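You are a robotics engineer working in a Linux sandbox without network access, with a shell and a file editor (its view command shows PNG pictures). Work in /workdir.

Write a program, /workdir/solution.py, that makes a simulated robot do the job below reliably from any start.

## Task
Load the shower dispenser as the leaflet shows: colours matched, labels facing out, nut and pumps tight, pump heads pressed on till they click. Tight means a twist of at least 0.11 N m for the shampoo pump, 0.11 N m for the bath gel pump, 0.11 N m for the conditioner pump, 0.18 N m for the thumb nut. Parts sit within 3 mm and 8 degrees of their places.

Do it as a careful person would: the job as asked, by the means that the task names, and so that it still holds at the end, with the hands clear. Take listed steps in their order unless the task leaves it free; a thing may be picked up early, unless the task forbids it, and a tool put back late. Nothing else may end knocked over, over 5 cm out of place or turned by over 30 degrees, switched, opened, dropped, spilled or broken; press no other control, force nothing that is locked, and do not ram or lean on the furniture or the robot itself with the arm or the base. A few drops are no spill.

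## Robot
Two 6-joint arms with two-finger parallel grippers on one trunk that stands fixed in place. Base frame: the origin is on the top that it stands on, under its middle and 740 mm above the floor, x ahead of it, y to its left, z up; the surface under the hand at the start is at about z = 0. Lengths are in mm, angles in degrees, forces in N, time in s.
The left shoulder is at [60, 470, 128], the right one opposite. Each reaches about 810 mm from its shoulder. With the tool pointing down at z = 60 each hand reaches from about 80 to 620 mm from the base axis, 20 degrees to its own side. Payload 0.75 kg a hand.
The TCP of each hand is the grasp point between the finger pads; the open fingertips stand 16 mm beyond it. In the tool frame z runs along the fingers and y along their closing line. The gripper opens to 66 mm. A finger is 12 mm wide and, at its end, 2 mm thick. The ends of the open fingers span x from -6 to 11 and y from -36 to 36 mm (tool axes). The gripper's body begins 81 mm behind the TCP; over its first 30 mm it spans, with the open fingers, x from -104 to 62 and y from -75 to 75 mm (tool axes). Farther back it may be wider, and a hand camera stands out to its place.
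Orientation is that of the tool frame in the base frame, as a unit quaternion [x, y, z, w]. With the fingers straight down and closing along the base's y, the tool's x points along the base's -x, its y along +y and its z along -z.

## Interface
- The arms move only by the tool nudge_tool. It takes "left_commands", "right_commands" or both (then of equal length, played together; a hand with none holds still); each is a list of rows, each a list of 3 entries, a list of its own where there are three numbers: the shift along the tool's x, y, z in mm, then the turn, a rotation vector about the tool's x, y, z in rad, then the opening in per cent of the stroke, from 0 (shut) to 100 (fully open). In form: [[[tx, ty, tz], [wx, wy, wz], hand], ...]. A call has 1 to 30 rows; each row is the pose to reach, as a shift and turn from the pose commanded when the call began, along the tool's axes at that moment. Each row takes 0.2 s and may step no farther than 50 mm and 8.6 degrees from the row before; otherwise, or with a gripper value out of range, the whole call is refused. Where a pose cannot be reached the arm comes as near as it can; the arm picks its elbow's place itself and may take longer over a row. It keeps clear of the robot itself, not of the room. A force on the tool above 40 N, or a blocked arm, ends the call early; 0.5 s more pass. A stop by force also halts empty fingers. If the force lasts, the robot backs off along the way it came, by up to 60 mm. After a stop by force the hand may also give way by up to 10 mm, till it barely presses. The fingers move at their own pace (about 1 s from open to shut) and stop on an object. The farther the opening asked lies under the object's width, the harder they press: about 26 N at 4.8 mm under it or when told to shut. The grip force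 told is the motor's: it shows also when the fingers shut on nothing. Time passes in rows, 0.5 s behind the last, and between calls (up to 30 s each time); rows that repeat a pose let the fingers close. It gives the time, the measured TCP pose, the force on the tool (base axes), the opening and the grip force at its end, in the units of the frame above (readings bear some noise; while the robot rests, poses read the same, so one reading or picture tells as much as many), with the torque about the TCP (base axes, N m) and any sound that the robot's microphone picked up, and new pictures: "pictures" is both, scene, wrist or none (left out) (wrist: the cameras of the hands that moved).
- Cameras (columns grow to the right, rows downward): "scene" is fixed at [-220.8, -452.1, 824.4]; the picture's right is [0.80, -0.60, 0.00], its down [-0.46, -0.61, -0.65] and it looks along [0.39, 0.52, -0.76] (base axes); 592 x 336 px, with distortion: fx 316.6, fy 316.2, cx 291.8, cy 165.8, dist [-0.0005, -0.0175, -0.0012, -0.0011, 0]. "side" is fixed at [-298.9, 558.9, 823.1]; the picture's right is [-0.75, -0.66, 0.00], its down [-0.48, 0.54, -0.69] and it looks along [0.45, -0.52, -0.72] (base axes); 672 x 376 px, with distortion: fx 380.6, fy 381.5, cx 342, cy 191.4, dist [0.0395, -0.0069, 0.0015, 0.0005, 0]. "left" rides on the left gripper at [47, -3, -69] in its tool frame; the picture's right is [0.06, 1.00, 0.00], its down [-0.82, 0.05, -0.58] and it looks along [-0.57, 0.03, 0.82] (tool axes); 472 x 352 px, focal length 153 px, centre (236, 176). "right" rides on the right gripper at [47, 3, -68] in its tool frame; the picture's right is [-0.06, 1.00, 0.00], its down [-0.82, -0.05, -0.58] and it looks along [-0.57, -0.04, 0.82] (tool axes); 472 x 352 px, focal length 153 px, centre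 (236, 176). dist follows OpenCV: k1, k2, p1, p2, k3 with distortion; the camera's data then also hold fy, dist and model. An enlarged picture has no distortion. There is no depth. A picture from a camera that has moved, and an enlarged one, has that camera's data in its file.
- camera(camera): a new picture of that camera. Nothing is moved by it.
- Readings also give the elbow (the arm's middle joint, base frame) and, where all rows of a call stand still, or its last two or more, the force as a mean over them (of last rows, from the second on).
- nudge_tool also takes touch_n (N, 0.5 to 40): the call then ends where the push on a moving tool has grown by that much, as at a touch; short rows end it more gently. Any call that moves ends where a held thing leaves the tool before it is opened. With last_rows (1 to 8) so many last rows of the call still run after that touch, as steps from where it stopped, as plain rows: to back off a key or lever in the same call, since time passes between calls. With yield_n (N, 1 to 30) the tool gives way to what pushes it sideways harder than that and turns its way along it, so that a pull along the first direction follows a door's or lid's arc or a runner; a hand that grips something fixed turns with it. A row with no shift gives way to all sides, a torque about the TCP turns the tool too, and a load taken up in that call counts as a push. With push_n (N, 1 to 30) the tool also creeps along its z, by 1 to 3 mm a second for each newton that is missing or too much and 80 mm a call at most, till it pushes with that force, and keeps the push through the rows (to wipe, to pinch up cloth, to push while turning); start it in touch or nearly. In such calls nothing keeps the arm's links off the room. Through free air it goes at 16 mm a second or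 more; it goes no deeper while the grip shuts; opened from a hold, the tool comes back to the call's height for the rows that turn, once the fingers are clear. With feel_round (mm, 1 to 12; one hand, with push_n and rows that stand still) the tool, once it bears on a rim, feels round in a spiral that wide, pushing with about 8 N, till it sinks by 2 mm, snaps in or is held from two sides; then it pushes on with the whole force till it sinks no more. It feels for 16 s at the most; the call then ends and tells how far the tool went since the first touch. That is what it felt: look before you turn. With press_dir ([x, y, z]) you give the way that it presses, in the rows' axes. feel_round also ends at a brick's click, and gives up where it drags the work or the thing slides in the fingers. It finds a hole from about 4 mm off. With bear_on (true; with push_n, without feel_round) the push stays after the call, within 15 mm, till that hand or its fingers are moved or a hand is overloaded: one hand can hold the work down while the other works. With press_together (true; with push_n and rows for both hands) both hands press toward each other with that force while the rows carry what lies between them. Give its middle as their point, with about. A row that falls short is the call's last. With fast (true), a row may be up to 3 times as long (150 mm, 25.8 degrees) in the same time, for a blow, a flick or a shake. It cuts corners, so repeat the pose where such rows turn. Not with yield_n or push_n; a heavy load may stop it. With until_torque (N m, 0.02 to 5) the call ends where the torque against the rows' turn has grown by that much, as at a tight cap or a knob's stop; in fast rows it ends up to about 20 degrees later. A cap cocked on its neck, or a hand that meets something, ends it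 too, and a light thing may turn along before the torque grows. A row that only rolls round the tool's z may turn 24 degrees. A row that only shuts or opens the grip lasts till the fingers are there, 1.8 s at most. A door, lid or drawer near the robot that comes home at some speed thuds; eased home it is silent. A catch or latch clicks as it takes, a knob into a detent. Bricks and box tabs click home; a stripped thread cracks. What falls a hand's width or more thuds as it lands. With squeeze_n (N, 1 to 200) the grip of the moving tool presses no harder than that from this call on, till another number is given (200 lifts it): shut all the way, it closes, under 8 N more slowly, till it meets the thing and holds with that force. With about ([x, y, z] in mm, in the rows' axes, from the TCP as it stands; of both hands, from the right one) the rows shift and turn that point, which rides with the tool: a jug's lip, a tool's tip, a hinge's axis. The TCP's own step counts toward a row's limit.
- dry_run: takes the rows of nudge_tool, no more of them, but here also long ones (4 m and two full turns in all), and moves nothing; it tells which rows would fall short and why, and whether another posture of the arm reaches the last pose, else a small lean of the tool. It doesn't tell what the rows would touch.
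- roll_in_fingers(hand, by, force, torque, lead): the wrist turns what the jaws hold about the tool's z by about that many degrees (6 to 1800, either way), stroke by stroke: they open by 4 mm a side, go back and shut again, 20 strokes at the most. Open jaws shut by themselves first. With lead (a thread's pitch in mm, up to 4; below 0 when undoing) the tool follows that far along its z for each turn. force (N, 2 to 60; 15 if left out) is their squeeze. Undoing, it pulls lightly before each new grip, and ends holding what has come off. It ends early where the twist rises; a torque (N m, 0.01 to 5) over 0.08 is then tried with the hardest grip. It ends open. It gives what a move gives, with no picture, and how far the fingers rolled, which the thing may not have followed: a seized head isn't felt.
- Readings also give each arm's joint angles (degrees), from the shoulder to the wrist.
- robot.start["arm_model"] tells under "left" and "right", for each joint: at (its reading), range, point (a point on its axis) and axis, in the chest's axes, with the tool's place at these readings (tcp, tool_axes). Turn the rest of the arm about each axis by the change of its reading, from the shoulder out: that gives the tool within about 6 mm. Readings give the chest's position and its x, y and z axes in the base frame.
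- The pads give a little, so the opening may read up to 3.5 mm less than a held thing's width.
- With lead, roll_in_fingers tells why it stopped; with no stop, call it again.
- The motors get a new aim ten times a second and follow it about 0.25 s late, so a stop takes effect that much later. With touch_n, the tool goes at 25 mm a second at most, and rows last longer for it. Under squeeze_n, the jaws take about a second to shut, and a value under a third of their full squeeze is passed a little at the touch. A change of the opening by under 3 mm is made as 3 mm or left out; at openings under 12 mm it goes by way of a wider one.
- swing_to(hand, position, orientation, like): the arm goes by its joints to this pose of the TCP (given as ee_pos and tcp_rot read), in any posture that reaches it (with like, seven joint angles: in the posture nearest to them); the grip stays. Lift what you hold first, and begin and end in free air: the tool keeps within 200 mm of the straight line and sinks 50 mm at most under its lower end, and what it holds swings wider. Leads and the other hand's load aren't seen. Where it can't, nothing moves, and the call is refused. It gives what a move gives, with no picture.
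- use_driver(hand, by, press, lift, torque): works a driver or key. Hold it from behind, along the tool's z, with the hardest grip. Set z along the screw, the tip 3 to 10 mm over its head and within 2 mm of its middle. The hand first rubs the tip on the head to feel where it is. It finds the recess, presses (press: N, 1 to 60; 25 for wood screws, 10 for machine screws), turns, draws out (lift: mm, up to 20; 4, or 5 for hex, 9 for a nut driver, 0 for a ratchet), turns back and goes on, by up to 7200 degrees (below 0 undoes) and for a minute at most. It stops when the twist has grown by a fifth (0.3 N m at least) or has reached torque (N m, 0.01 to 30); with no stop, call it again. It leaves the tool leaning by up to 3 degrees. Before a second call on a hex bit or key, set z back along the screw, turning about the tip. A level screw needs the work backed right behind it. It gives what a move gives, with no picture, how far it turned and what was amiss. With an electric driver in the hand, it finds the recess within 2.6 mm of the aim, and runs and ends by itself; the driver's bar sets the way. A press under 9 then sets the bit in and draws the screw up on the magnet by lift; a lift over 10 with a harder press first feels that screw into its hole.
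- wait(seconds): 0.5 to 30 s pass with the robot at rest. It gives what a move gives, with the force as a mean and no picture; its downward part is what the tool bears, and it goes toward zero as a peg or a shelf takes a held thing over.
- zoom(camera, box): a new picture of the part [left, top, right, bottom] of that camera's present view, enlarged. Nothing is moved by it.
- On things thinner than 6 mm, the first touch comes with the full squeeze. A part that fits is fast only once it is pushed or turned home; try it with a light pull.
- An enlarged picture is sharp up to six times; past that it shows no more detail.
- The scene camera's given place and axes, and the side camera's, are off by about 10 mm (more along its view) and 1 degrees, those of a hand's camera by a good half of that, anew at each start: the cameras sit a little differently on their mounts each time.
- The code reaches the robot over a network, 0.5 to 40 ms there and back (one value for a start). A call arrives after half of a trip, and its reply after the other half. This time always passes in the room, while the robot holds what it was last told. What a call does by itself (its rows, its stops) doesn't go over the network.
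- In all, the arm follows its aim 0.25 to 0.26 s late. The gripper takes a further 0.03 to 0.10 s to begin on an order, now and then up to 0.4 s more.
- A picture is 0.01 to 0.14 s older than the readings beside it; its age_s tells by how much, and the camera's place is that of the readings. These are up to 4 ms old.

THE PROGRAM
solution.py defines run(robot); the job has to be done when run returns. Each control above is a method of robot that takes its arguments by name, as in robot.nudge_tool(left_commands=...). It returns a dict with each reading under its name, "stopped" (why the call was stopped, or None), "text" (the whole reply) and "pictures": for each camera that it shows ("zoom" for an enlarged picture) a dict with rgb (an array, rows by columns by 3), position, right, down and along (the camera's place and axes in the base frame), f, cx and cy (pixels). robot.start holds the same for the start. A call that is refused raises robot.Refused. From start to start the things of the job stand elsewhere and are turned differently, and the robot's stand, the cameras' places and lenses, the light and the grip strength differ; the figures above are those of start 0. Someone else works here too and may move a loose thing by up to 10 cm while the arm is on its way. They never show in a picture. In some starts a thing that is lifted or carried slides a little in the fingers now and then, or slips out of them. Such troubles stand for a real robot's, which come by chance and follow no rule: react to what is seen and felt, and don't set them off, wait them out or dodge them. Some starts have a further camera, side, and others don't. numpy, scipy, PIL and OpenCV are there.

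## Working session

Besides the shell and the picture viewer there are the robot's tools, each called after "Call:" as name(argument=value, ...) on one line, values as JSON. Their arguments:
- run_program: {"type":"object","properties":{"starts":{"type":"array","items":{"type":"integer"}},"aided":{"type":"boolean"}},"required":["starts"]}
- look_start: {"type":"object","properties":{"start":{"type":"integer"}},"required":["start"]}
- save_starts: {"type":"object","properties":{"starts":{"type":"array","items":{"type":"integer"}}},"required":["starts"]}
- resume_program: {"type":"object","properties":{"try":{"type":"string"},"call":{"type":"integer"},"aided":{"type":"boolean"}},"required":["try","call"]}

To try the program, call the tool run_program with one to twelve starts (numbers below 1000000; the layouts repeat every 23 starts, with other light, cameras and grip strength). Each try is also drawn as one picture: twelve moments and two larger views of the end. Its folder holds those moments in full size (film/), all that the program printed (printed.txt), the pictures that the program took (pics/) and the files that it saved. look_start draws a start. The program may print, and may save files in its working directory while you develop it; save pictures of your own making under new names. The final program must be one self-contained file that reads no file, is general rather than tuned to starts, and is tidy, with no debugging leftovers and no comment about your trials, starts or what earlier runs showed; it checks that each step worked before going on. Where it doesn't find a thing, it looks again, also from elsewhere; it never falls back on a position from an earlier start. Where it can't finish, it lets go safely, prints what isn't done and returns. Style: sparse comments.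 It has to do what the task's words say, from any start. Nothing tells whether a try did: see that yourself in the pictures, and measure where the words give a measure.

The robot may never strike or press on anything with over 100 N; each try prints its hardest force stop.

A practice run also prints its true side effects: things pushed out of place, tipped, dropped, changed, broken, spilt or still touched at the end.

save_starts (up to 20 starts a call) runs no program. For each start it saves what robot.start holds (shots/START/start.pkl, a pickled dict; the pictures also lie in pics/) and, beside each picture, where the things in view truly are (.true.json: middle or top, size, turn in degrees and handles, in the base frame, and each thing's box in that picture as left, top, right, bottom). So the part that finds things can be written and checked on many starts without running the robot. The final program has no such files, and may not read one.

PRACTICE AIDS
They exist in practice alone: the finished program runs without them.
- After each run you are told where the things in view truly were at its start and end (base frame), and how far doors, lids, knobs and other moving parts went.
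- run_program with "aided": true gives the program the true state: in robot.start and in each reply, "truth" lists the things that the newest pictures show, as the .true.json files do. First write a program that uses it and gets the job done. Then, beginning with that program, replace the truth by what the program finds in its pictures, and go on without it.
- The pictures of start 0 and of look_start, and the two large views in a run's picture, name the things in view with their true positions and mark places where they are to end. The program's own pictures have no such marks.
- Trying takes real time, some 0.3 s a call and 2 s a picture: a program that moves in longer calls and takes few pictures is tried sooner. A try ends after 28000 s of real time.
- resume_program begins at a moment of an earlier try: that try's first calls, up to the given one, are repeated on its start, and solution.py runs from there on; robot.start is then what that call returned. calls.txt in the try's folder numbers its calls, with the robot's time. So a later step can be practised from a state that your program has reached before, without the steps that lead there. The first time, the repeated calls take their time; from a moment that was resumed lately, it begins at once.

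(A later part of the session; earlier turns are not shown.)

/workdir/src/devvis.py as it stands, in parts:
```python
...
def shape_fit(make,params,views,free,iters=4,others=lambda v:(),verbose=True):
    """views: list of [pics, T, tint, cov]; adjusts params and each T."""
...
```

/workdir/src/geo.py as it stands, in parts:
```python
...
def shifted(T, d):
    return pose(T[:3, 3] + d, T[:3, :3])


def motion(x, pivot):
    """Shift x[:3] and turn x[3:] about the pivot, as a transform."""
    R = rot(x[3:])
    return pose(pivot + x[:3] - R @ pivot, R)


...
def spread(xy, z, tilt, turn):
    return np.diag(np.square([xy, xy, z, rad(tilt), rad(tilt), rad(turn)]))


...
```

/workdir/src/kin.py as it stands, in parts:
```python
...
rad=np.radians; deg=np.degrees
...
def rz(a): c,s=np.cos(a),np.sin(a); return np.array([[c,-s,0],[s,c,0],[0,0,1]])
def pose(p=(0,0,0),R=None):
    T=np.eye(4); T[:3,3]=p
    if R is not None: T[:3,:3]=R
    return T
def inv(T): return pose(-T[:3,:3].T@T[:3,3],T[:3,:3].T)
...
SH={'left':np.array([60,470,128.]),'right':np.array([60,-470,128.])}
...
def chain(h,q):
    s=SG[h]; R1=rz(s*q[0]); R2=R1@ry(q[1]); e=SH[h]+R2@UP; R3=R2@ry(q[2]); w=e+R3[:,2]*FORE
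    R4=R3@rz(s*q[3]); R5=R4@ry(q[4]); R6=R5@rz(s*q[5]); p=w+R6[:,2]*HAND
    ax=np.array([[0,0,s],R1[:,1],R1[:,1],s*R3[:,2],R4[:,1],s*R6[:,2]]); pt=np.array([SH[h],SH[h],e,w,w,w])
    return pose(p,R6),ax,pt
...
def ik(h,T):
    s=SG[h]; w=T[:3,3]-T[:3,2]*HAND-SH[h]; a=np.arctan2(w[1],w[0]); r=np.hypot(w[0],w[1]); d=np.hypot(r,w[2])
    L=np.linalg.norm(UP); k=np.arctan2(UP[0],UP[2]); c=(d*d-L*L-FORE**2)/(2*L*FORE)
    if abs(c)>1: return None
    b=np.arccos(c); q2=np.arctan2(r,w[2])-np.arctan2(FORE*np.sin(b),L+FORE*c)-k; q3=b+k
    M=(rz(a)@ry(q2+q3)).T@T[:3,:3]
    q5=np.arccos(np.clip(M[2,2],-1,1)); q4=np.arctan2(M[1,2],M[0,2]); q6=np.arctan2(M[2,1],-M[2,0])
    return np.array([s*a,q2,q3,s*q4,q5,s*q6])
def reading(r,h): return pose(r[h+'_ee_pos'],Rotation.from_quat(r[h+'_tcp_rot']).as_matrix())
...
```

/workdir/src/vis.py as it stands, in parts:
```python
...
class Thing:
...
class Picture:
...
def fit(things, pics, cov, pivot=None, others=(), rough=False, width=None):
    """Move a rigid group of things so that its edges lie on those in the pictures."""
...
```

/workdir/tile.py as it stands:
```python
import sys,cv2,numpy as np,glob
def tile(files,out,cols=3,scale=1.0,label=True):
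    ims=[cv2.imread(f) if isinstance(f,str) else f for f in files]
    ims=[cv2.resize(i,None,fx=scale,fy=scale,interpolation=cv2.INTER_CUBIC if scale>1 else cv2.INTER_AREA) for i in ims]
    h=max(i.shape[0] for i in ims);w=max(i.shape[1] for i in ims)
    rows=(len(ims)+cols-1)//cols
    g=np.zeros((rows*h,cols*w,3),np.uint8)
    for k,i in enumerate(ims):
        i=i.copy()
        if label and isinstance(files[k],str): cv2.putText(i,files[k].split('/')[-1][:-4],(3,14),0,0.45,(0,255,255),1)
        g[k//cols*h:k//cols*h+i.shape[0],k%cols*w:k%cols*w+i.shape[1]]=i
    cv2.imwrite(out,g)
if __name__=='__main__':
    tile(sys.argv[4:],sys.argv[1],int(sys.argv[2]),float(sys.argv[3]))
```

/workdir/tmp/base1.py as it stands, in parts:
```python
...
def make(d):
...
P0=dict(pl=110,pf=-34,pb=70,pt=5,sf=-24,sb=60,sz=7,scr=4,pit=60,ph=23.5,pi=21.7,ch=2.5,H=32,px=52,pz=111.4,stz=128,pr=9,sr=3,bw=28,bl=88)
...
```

View /workdir/tmp/a.png

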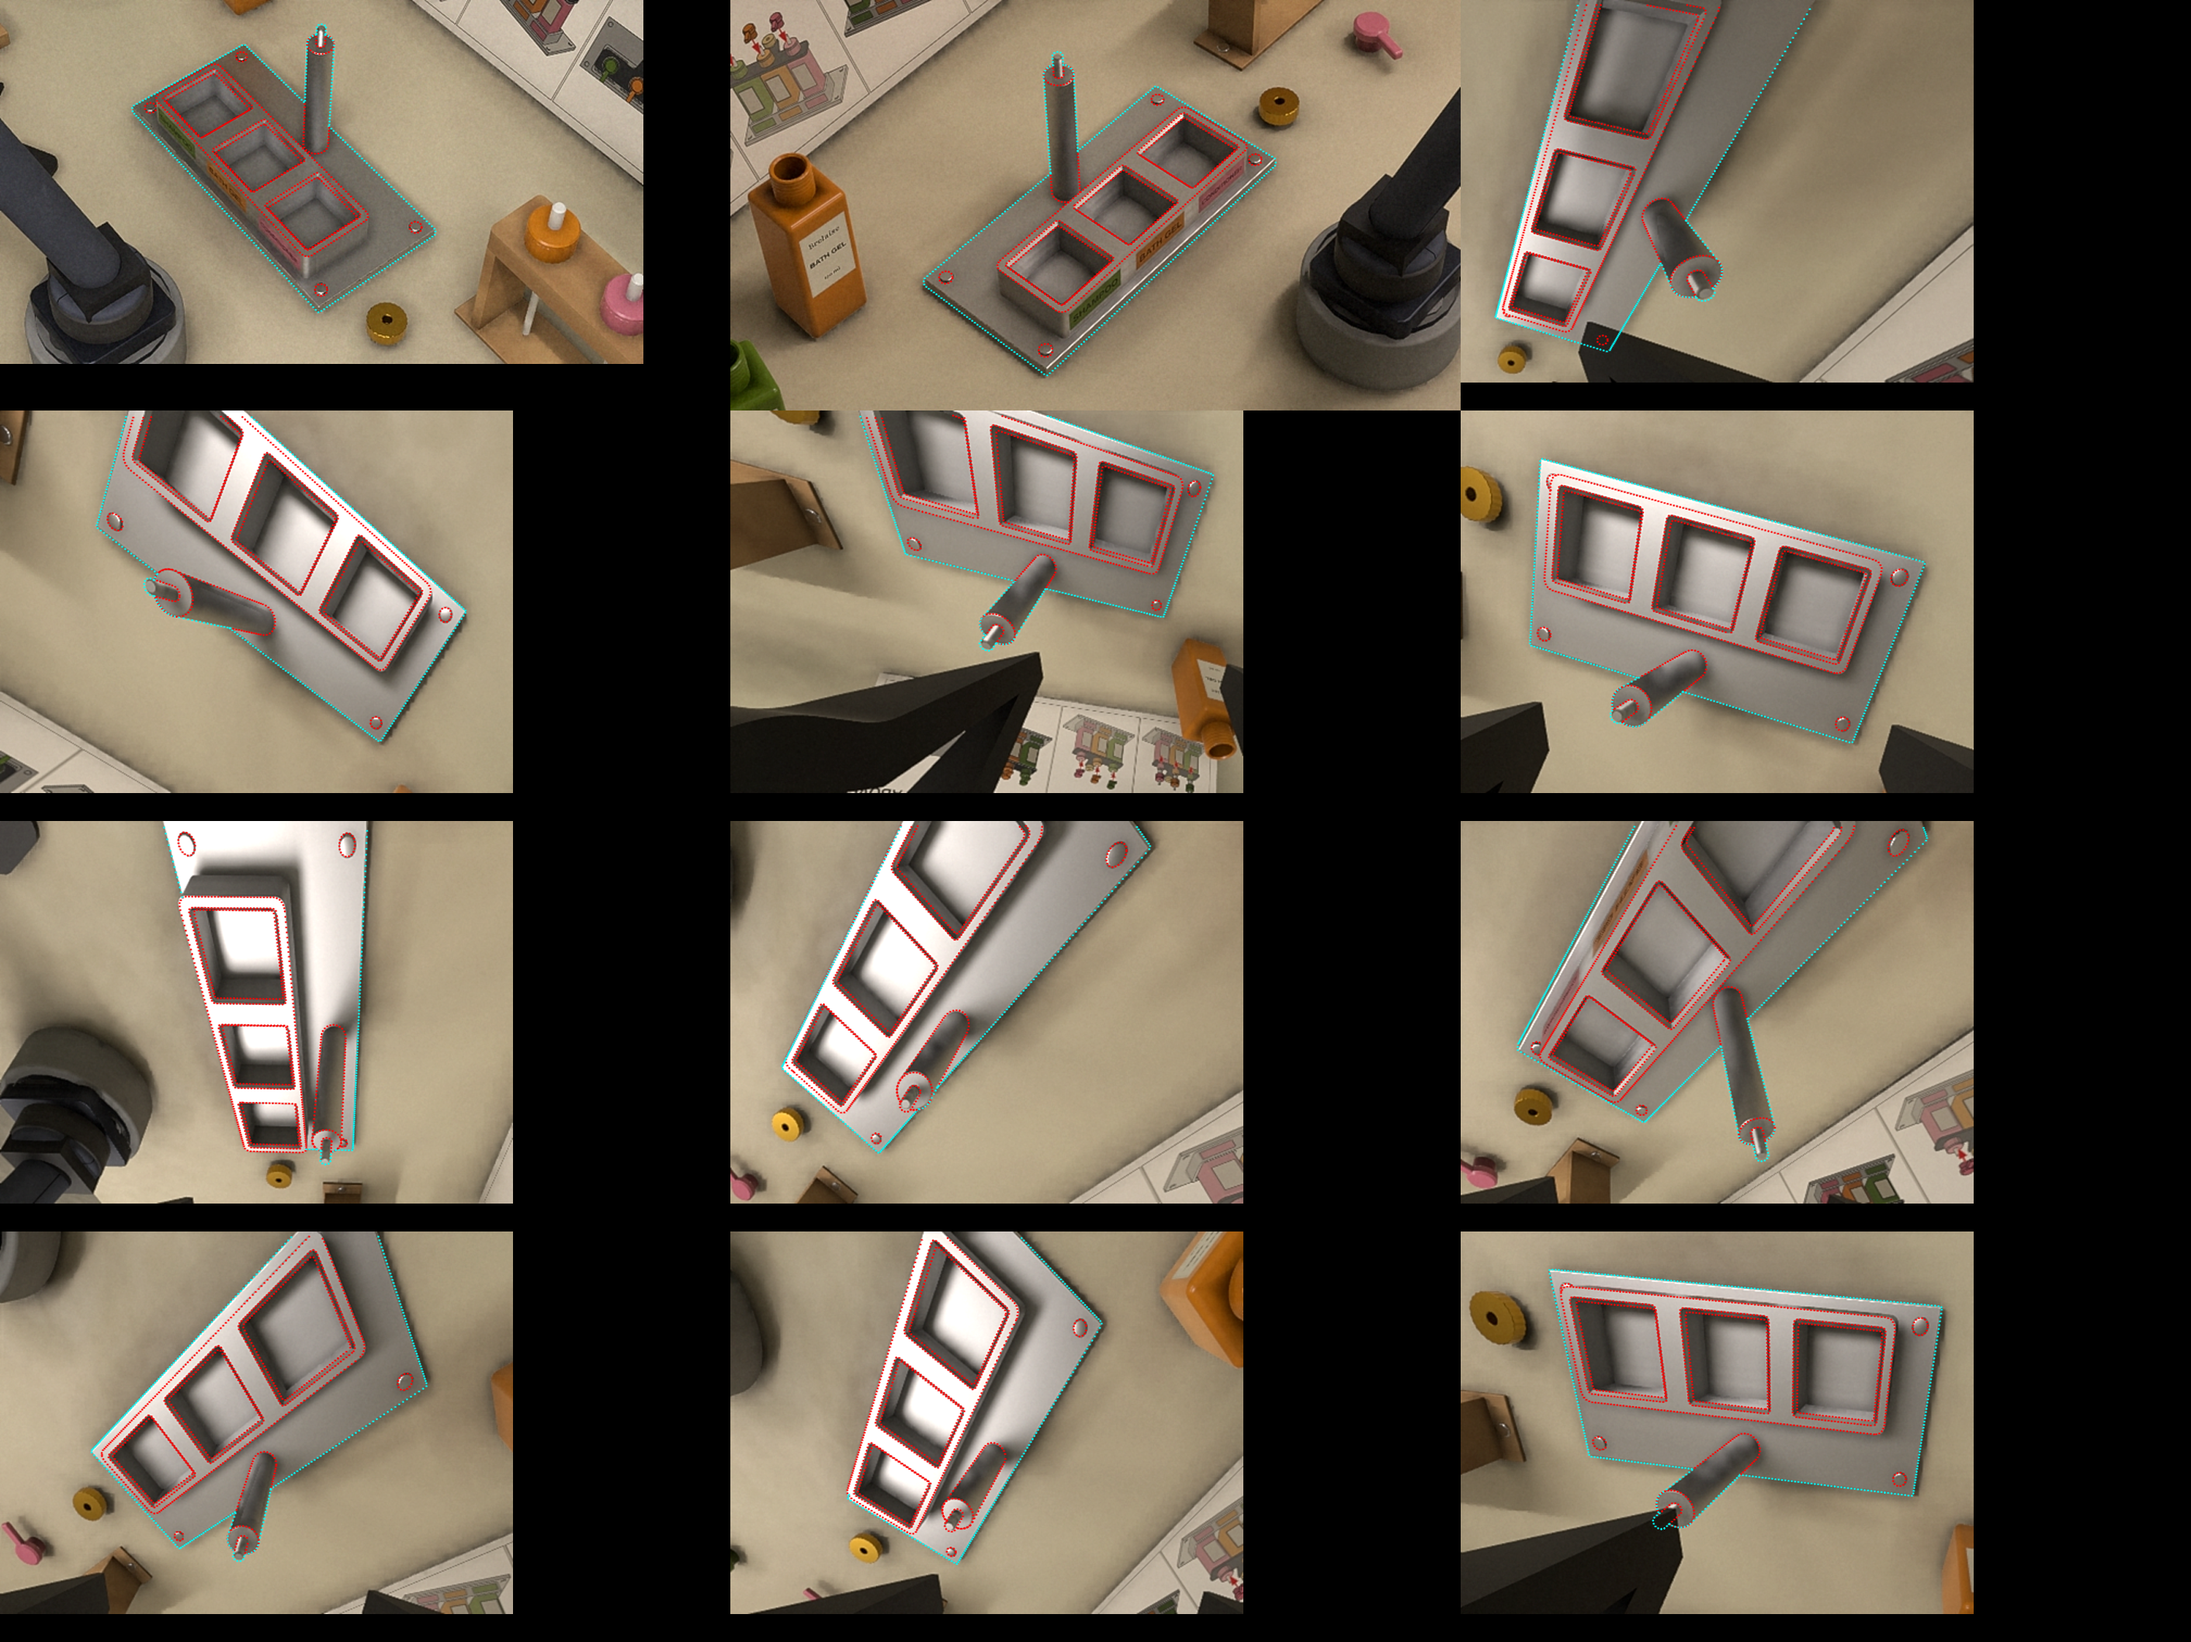

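```bash
cd /workdir; cat > tmp/base2.py <<'E'
import sys,pickle,time; sys.path[:0]=['src','.','tmp']
from devvis import *
from base1 import make,P0
res=pickle.load(open('tmp/base1.pkl','rb'))
good=[r for r in res if r[4]>0.86]
views=[[[Picture(r[2])],r[3],'metal',spread(5,5,3,3)] for r in good]
P=shape_fit(make,P0,views[::2],[k for k in P0 if k not in('pit',)],iters=6)
sh=make(P); out=[]
for r in res:
    T=r[3]; pic=Picture(r[2])
    for w in(4,2):
        f=fit([Thing(sh,T,'metal')],[pic],spread(5,5,3,3),width=w); T=f.move@T
    out.append((*r[:3],T,f.share,r[5],f.cov))
pickle.dump(out,open('tmp/base2.pkl','wb'))
print(np.round([o[4] for o in out],2))
E
python3 tmp/base2.py
```

```text
0 {'pl': 109.65, 'pf': -33.48, 'pb': 69.77, 'pt': 5.23, 'sf': -23.92, 'sb': 60.2, 'sz': 8.0, 'scr': 3.76, 'ph': 23.28, 'pi': 22.09, 'ch': 2.45, 'H': 31.93, 'px': 52.24, 'pz': 110.76, 'stz': 127.0, 'pr': 8.82, 'sr': 2.64, 'bw': 28.32, 'bl': 88.24}
1 {'pl': 109.51, 'pf': -33.23, 'pb': 69.76, 'pt': 5.54, 'sf': -23.82, 'sb': 60.29, 'sz': 8.21, 'scr': 3.74, 'ph': 23.2, 'pi': 22.3, 'ch': 2.41, 'H': 31.8, 'px': 52.32, 'pz': 110.41, 'stz': 126.42, 'pr': 8.83, 'sr': 2.55, 'bw': 28.4, 'bl': 88.32}
2 {'pl': 109.46, 'pf': -33.1, 'pb': 69.82, 'pt': 5.62, 'sf': -23.75, 'sb': 60.39, 'sz': 8.15, 'scr': 3.76, 'ph': 23.16, 'pi': 22.47, 'ch': 2.39, 'H': 31.65, 'px': 52.4, 'pz': 110.19, 'stz': 126.2, 'pr': 8.84, 'sr': 2.51, 'bw': 28.45, 'bl': 88.4}
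3 {'pl': 109.45, 'pf': -32.97, 'pb': 69.91, 'pt': 5.59, 'sf': -23.66, 'sb': 60.48, 'sz': 8.05, 'scr': 3.75, 'ph': 23.12, 'pi': 22.62, 'ch': 2.42, 'H': 31.5, 'px': 52.49, 'pz': 110.01, 'stz': 126.03, 'pr': 8.85, 'sr': 2.5, 'bw': 28.51, 'bl': 88.46}
4 {'pl': 109.36, 'pf': -32.82, 'pb': 69.87, 'pt': 5.65, 'sf': -23.56, 'sb': 60.64, 'sz': 7.76, 'scr': 3.82, 'ph': 23.21, 'pi': 22.65, 'ch': 2.88, 'H': 31.4, 'px': 52.59, 'pz': 109.9, 'stz': 125.72, 'pr': 8.89, 'sr': 2.62, 'bw': 28.49, 'bl': 88.38}
5 {'pl': 109.23, 'pf': -32.79, 'pb': 69.77, 'pt': 5.72, 'sf': -23.48, 'sb': 60.64, 'sz': 7.7, 'scr': 3.86, 'ph': 23.29, 'pi': 22.68, 'ch': 3.36, 'H': 31.42, 'px': 52.48, 'pz': 109.85, 'stz': 125.69, 'pr': 8.88, 'sr': 2.65, 'bw': 28.45, 'bl': 88.22}
sd {'pl': 0.02, 'pf': 0.02, 'pb': 0.02, 'pt': 0.05, 'sf': 0.04, 'sb': 0.04, 'sz': 0.09, 'scr': 0.02, 'ph': 0.01, 'pi': 0.01, 'ch': 0.02, 'H': 0.03, 'px': 0.02, 'pz': 0.04, 'stz': 0.07, 'pr': 0.01, 'sr': 0.02, 'bw': 0.01, 'bl': 0.02}
[0.94 0.94 0.79 0.86 0.96 0.89 0.98 0.93 0.93 0.93 0.96 0.93 0.98 0.94
 0.94 0.95 0.94 0.96 0.86 0.86 0.96 0.9  0.9  0.95 0.95 0.96 0.93 0.93
 0.85 0.93 0.89 0.89 0.95 0.93 0.97 0.89 0.83 0.93 0.91 0.95 0.95 0.89
 0.95 0.91 0.87 0.96 0.92 0.98 0.78 0.85 0.86 0.85 0.93 0.95 0.89 0.88
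 0.96 0.9  0.98 0.9  0.96 0.9  0.95 0.57 0.83 0.83 0.95 0.94 0.91 0.95
 0.92 0.9  0.8  0.89 0.91 0.88 0.92 0.89 0.89 0.9  0.85 0.81 0.9  0.83
 0.86 0.9  0.95 0.84 0.87 0.92 0.82 0.8  0.32 0.29 0.81 0.87 0.94 0.93
 0.99 0.94 0.94 0.94 0.97 0.9  0.99 0.93 0.96 0.95 0.93 0.91 0.87 0.87
 0.97 0.94 0.32 0.93 0.93 0.77 0.94 0.89 0.93 0.82 0.88 0.88 0.88 0.87
 0.95 0.91 0.91 0.34 0.86 0.93 0.73 0.85 0.93 0.96 0.93 0.9 ]
```

```bash
cd /workdir; cat > tmp/cal1.py <<'E'
import sys,pickle,time; sys.path[:0]=['src','.','tmp']
from devvis import *
import kin
from scipy.optimize import least_squares
np.set_printoptions(suppress=True,linewidth=200,precision=2)
res=pickle.load(open('tmp/base2.pkl','rb'))
MOUNT={}
for h in('left','right'):
    X=[inv(kin.reading(r[5],h))@Picture(r[2]).T for r in res if r[1]==h]
    MOUNT[h]=pose(np.median([x[:3,3] for x in X],0),Rotation.from_matrix([x[:3,:3] for x in X]).mean().as_matrix()); print(MOUNT[h].round(4).tolist())
def grav(h,q):
    T,ax,pt=kin.chain(h,q); g=np.array([0,0,-9.81e-3])
    ms=[(1,0.8,(pt[1]+pt[2])/2+0.2*(pt[2]-pt[1])),(2,0.7,(pt[2]+pt[3])/2),(4,0.15,pt[3]+T[:3,2]*40),(5,0.7,pt[3]+T[:3,2]*100)]
    return np.array([sum(np.cross(c-pt[j],m*g)@ax[j] for k,m,c in ms if k>=j) for j in range(6)])
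blocks=dict(off=(6,rad(2)),cam=(6,None),sag=(6,rad(1)),back=(6,rad(1)),base=(6,None),link=(3,3),scale=(1,.01),gain=(6,.02))
def solve(s,use,show=False):
    data=[]
    for r in res:
        if r[0]==s and r[1] in MOUNT and r[4]>0.84:
            pic=Picture(r[2]); h=r[1]; q=kin.ik(h,pic.T@inv(MOUNT[h])); data.append((h,q,inv(pic.T)@r[3],grav(h,q)))
    def unpack(x):
        out={};i=3
        for h in MOUNT:
            for k,(n,sd) in blocks.items():
                out[h,k]=x[i:i+n] if k in use else np.zeros(n); i+=n if k in use else 0
        return out
    def f(x,raw=False):
        B=pose([x[0],x[1],0],rz(x[2])); p=unpack(x); r=[]
        for h,q,CB,g in data:
            qq=q*(1+p[h,'gain'])+p[h,'off']+p[h,'sag']*g+p[h,'back']*np.tanh(g/0.05)
            T,ax,pt=kin.chain(h,qq); T=shifted(T,p[h,'link'][0]*(pt[2]-pt[1])/300+p[h,'link'][1]*(pt[3]-pt[2])/300)
            C=motion(p[h,'base'],kin.SH[h])@T@MOUNT[h]@motion(p[h,'cam'],np.zeros(3))
            CB=CB.copy(); CB[:3,3]*=1+p['left','scale'][0]
            e=gap(C@CB@pose([20,0,40]),B@pose([20,0,40])); r.append(np.r_[e[:3],deg(e[3:])])
        r=np.array(r)
        if raw: return r
        return np.r_[(r/[.5,.5,.5,.15,.15,.1]).ravel(),np.concatenate([p[h,k]/(blocks[k][1] or np.r_[[4]*3,[rad(.7)]*3]) for h in MOUNT for k in use])]
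    n=3+2*sum(blocks[k][0] for k in use)
    sol=least_squares(f,np.r_[170,0,0,np.zeros(n-3)],loss='soft_l1',x_scale='jac'); r=f(sol.x,True); L=np.array([d[0]=='left' for d in data])
    print(s,use,'L',r[L].std(0),'R',r[~L].std(0),sol.x[:2],deg(sol.x[2]).round(2))
    if show:
        for (h,k),v in unpack(sol.x).items():
            if k in use: print('   ',h,k,np.r_[v[:3],deg(v[3:])] if k in('cam','base') else v*100 if k in('scale','gain') else v if k=='link' else deg(v))
    return r,data
if __name__=='__main__':
  for s in(0,1,9):
    solve(s,['off','cam']); solve(s,['off','cam','sag'],True); solve(s,['off','cam','sag','back']); solve(s,['off','cam','sag','base']); solve(s,['off','cam','sag','gain']); solve(s,['off','cam','sag','back','base','link','scale'],True)
E
python3 tmp/cal1.py
```

```text
[[0.0602, -0.8164, -0.5744, 46.5386], [0.9982, 0.0489, 0.035, -2.6985], [-0.0005, -0.5754, 0.8179, -68.3364], [0.0, 0.0, 0.0, 1.0]]
[[-0.0592, -0.8166, -0.5741, 46.6692], [0.9982, -0.0486, -0.0339, 3.3229], [-0.0002, -0.5751, 0.8181, -68.774], [0.0, 0.0, 0.0, 1.0]]
0 ['off', 'cam'] L [0.45 0.46 0.69 0.09 0.18 0.06] R [0.42 0.77 1.05 0.17 0.16 0.15] [163.67  50.71] 0.25
0 ['off', 'cam', 'sag'] L [0.36 0.41 0.67 0.09 0.2  0.05] R [0.42 0.78 1.07 0.16 0.17 0.14] [163.39  50.34] 0.22
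    left off [-0.43 -0.25  1.38  0.83 -1.16  3.93]
    left cam [-0.15  0.8   1.65  0.51 -0.28 -0.57]
    left sag [-0.   -0.05 -0.21  0.28  0.16  0.  ]
    right off [ 0.09 -0.24  0.7   0.44 -1.39 -0.29]
    right cam [-6.85 -1.37  3.69  0.18  0.03  0.09]
    right sag [ 0.    0.01 -0.15  0.41  0.22  0.  ]
0 ['off', 'cam', 'sag', 'back'] L [0.35 0.41 0.68 0.08 0.2  0.05] R [0.43 0.77 1.08 0.16 0.17 0.14] [163.29  50.39] 0.23
0 ['off', 'cam', 'sag', 'base'] L [0.3  0.26 0.66 0.1  0.14 0.04] R [0.42 0.8  0.91 0.14 0.14 0.1 ] [164.55  50.  ] 0.21
0 ['off', 'cam', 'sag', 'gain'] L [0.36 0.4  0.67 0.09 0.2  0.07] R [0.43 0.66 0.84 0.16 0.16 0.11] [163.19  51.88] 0.28
0 ['off', 'cam', 'sag', 'back', 'base', 'link', 'scale'] L [0.27 0.23 0.68 0.09 0.14 0.04] R [0.4  0.65 0.94 0.13 0.13 0.1 ] [164.51  50.26] 0.23
    left off [-0.38  0.31  0.71  0.69 -1.05  3.94]
    left cam [-0.48  1.64  0.58  0.48 -0.23 -0.49]
    left sag [ 0.   -0.03 -0.15  0.32  0.38  0.  ]
    left back [-0.    0.08  0.17 -0.04 -0.04 -0.  ]
    left base [ 0.07  0.39 -1.66 -0.65  0.03  0.05]
    left link [-1.45  0.43  0.  ]
    left scale [-0.25]
    right off [ 0.06  0.63 -0.25  0.22 -1.12 -0.3 ]
    right cam [-6.6  -0.83  2.06  0.08  0.    0.06]
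    right sag [-0.   -0.03 -0.05  0.23 -0.11  0.  ]
    right back [-0.    0.15 -0.06 -0.02 -0.01 -0.  ]
    right base [-0.07 -0.39 -4.02  0.53  0.19  0.01]
    right link [ 0.56 -1.1   0.  ]
    right scale [0.]
1 ['off', 'cam'] L [0.32 0.46 0.64 0.13 0.21 0.09] R [0.46 0.86 0.96 0.09 0.15 0.14] [160.29 -50.64] -0.3
1 ['off', 'cam', 'sag'] L [0.32 0.4  0.64 0.13 0.22 0.07] R [0.39 0.79 1.08 0.09 0.15 0.12] [160.25 -50.75] -0.32
    left off [ 0.12  0.1  -0.1   0.22 -0.49 -2.44]
    left cam [-0.89 -4.58 12.43 -0.32 -0.47 -0.02]
    left sag [0.   0.02 0.06 0.06 0.31 0.  ]
    right off [-0.17  0.25  0.25 -0.68  0.92  2.39]
    right cam [-0.42 -4.19 -6.22  0.01  0.33  0.6 ]
    right sag [ 0.   -0.02 -0.05  0.43  0.25  0.  ]
1 ['off', 'cam', 'sag', 'back'] L [0.32 0.4  0.66 0.13 0.22 0.07] R [0.41 0.78 1.08 0.09 0.14 0.12] [160.22 -50.71] -0.31
1 ['off', 'cam', 'sag', 'base'] L [0.25 0.34 0.51 0.13 0.16 0.06] R [0.41 0.73 0.98 0.08 0.14 0.11] [160.19 -50.6 ] -0.24
1 ['off', 'cam', 'sag', 'gain'] L [0.33 0.37 0.65 0.13 0.22 0.06] R [0.39 0.7  1.11 0.08 0.14 0.11] [160.31 -50.42] -0.31
1 ['off', 'cam', 'sag', 'back', 'base', 'link', 'scale'] L [0.24 0.33 0.51 0.13 0.16 0.06] R [0.42 0.63 0.97 0.08 0.14 0.11] [160.21 -50.57] -0.25
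    left off [ 0.1   0.8   0.28  0.3  -0.33 -2.35]
    left cam [-0.78 -1.95 10.   -0.19 -0.47 -0.02]
    left sag [-0.    0.01 -0.1  -0.24  0.12 -0.  ]
    left back [-0.    0.19  0.07 -0.   -0.03  0.  ]
    left base [-0.07 -0.01 -4.24 -0.78 -0.51 -0.01]
    left link [-1.23  0.74 -0.  ]
    left scale [-0.05]
    right off [-0.06  0.52 -0.43 -0.78  1.17  2.44]
    right cam [-0.36 -3.05 -7.93 -0.01  0.33  0.6 ]
    right sag [ 0.   -0.05  0.02  0.26 -0.2  -0.  ]
    right back [-0.    0.14 -0.11 -0.03 -0.01  0.  ]
    right base [ 0.07  0.01 -3.92  0.05  0.14 -0.01]
    right link [ 0.42 -1.34  0.  ]
    right scale [0.]
9 ['off', 'cam'] L [0.38 0.53 0.9  0.09 0.16 0.09] R [0.42 0.46 0.81 0.12 0.13 0.14] [159.05  -1.  ] -0.2
9 ['off', 'cam', 'sag'] L [0.37 0.54 0.78 0.12 0.16 0.09] R [0.32 0.44 0.73 0.11 0.15 0.11] [159.51  -0.97] -0.21
    left off [ 0.28  0.48  0.51 -0.35 -0.37 -0.96]
    left cam [-2.5   0.48 -6.39 -0.36 -0.12  0.12]
    left sag [-0.   -0.07 -0.11  0.03  0.18 -0.  ]
    right off [-0.14  0.06 -0.54 -0.28  0.52 -1.39]
    right cam [ 1.76  4.69  7.87 -0.02  0.04 -0.2 ]
    right sag [-0.   -0.03  0.24  0.44 -0.14  0.  ]
9 ['off', 'cam', 'sag', 'back'] L [0.35 0.54 0.79 0.13 0.16 0.09] R [0.31 0.44 0.73 0.11 0.15 0.11] [159.49  -1.03] -0.21
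9 ['off', 'cam', 'sag', 'base'] L [0.3  0.49 0.78 0.1  0.11 0.07] R [0.28 0.41 0.73 0.12 0.13 0.09] [159.55  -0.46] -0.16
9 ['off', 'cam', 'sag', 'gain'] L [0.38 0.5  0.79 0.12 0.17 0.09] R [0.32 0.42 0.69 0.11 0.15 0.1 ] [159.52  -0.44] -0.2
9 ['off', 'cam', 'sag', 'back', 'base', 'link', 'scale'] L [0.26 0.45 0.83 0.09 0.11 0.07] R [0.26 0.4  0.75 0.13 0.12 0.09] [159.68  -0.29] -0.17
    left off [ 0.27  0.26  1.08 -0.45 -0.17 -0.9 ]
    left cam [-2.51  2.7  -9.14 -0.34 -0.07  0.15]
    left sag [ 0.   -0.03 -0.29 -0.15  0.33  0.  ]
    left back [-0.    0.07  0.24 -0.03 -0.04  0.  ]
    left base [-0.09  0.04 -3.92 -0.57 -0.08 -0.03]
    left link [-2.48  2.6  -0.  ]
    left scale [-0.07]
    right off [-0.06  0.28 -0.49 -0.35  0.76 -1.33]
    right cam [ 1.87  5.27  6.78 -0.06  0.01 -0.22]
    right sag [-0.   -0.03  0.19  0.24 -0.21 -0.  ]
    right back [-0.    0.07 -0.12  0.01  0.01  0.  ]
    right base [ 0.09 -0.04 -3.    0.36 -0.06 -0.01]
    right link [-0.23  0.94  0.  ]
    right scale [0.]
```

```bash
cd /workdir; ls; ls src exp tmp runs; wc -l src/*.py exp/*.py
```

```text
exp
pics
runs
shots
solution.py
src
start0
tile.py
tmp
exp:
e2.py
e3.py

runs:
003_start1
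004_start1
005_start10
006_start0
007_start0
008_start0
008_start1
008_start9

src:
__pycache__
devlog.py
devvis.py
geo.py
kin.py
vis.py

tmp:
a.png
b.png
ba.py
base1.pkl
base1.py
base2.pkl
base2.py
cal1.py
col.py
tri.py
   10 src/devlog.py
   41 src/devvis.py
   90 src/geo.py
   35 src/kin.py
  279 src/vis.py
   34 exp/e2.py
   43 exp/e3.py
  532 total
```

```bash
cd /workdir; cat src/geo.py src/kin.py
```

```text
import cv2
import numpy as np
from scipy.spatial import ConvexHull
from scipy.spatial.transform import Rotation

rad, deg, norm = np.radians, np.degrees, np.linalg.norm


# ---------------------------------------------------------------- geometry

def rot(v):
    return cv2.Rodrigues(np.asarray(v, float))[0]


def rotvec(R):
    return Rotation.from_matrix(R).as_rotvec()


def rx(a):
    return rot([a, 0, 0])


def ry(a):
    return rot([0, a, 0])


def rz(a):
    return rot([0, 0, a])


def pose(p=(0, 0, 0), R=None):
    T = np.eye(4)
    T[:3, 3] = p
    if R is not None:
        T[:3, :3] = R
    return T


def inv(T):
    return pose(-T[:3, :3].T @ T[:3, 3], T[:3, :3].T)


def apply(T, P):
    return np.asarray(P, float) @ T[:3, :3].T + T[:3, 3]


def shifted(T, d):
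    return pose(T[:3, 3] + d, T[:3, :3])


def motion(x, pivot):
    """Shift x[:3] and turn x[3:] about the pivot, as a transform."""
    R = rot(x[3:])
    return pose(pivot + x[:3] - R @ pivot, R)


def gap(A, B):
    """Shift and turn that take pose B to pose A."""
    return np.r_[A[:3, 3] - B[:3, 3], rotvec(A[:3, :3] @ B[:3, :3].T)]


def skew(v):
    return np.array([[0, -v[2], v[1]], [v[2], 0, -v[0]], [-v[1], v[0], 0]])


def lever(d):
    """Refers a small shift and turn to a point that lies d farther on."""
    A = np.eye(6)
    A[:3, 3:] = -skew(d)
    return A


def spread(xy, z, tilt, turn):
    return np.diag(np.square([xy, xy, z, rad(tilt), rad(tilt), rad(turn)]))


def heading(T):
    return np.arctan2(T[1, 0], T[0, 0])


def lean(T):
    return deg(np.arccos(np.clip(T[2, 2], -1, 1)))


def wrap(a):
    return (a + np.pi) % (2 * np.pi) - np.pi


def ramp(x, lo, hi):
    return np.clip((x - lo) / (hi - lo), 0, 1)
import numpy as np
from scipy.spatial.transform import Rotation
rad=np.radians; deg=np.degrees
def rot(v): return Rotation.from_rotvec(v).as_matrix()
def rotvec(R): return Rotation.from_matrix(R).as_rotvec()
def rx(a): c,s=np.cos(a),np.sin(a); return np.array([[1,0,0],[0,c,-s],[0,s,c]])
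def ry(a): c,s=np.cos(a),np.sin(a); return np.array([[c,0,s],[0,1,0],[-s,0,c]])
def rz(a): c,s=np.cos(a),np.sin(a); return np.array([[c,-s,0],[s,c,0],[0,0,1]])
def pose(p=(0,0,0),R=None):
    T=np.eye(4); T[:3,3]=p
    if R is not None: T[:3,:3]=R
    return T
def inv(T): return pose(-T[:3,:3].T@T[:3,3],T[:3,:3].T)
UP=np.array([59.55,0,300.]); FORE=300.; HAND=199.8
SH={'left':np.array([60,470,128.]),'right':np.array([60,-470,128.])}
SG={'left':-1,'right':1}
def chain(h,q):
    s=SG[h]; R1=rz(s*q[0]); R2=R1@ry(q[1]); e=SH[h]+R2@UP; R3=R2@ry(q[2]); w=e+R3[:,2]*FORE
    R4=R3@rz(s*q[3]); R5=R4@ry(q[4]); R6=R5@rz(s*q[5]); p=w+R6[:,2]*HAND
    ax=np.array([[0,0,s],R1[:,1],R1[:,1],s*R3[:,2],R4[:,1],s*R6[:,2]]); pt=np.array([SH[h],SH[h],e,w,w,w])
    return pose(p,R6),ax,pt
def fk(h,q): return chain(h,q)[0]
def jac(h,q):
    T,ax,pt=chain(h,q); return np.vstack([np.cross(ax,T[:3,3]-pt).T,ax.T])
def ik(h,T):
    s=SG[h]; w=T[:3,3]-T[:3,2]*HAND-SH[h]; a=np.arctan2(w[1],w[0]); r=np.hypot(w[0],w[1]); d=np.hypot(r,w[2])
    L=np.linalg.norm(UP); k=np.arctan2(UP[0],UP[2]); c=(d*d-L*L-FORE**2)/(2*L*FORE)
    if abs(c)>1: return None
    b=np.arccos(c); q2=np.arctan2(r,w[2])-np.arctan2(FORE*np.sin(b),L+FORE*c)-k; q3=b+k
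    M=(rz(a)@ry(q2+q3)).T@T[:3,:3]
    q5=np.arccos(np.clip(M[2,2],-1,1)); q4=np.arctan2(M[1,2],M[0,2]); q6=np.arctan2(M[2,1],-M[2,0])
    return np.array([s*a,q2,q3,s*q4,q5,s*q6])
def reading(r,h): return pose(r[h+'_ee_pos'],Rotation.from_quat(r[h+'_tcp_rot']).as_matrix())
def joints(r,h): return rad(np.delete(r[h+'_joint angles'],2))
def down(yaw,tilt=0): return rz(yaw)@ry(np.pi+tilt)
```

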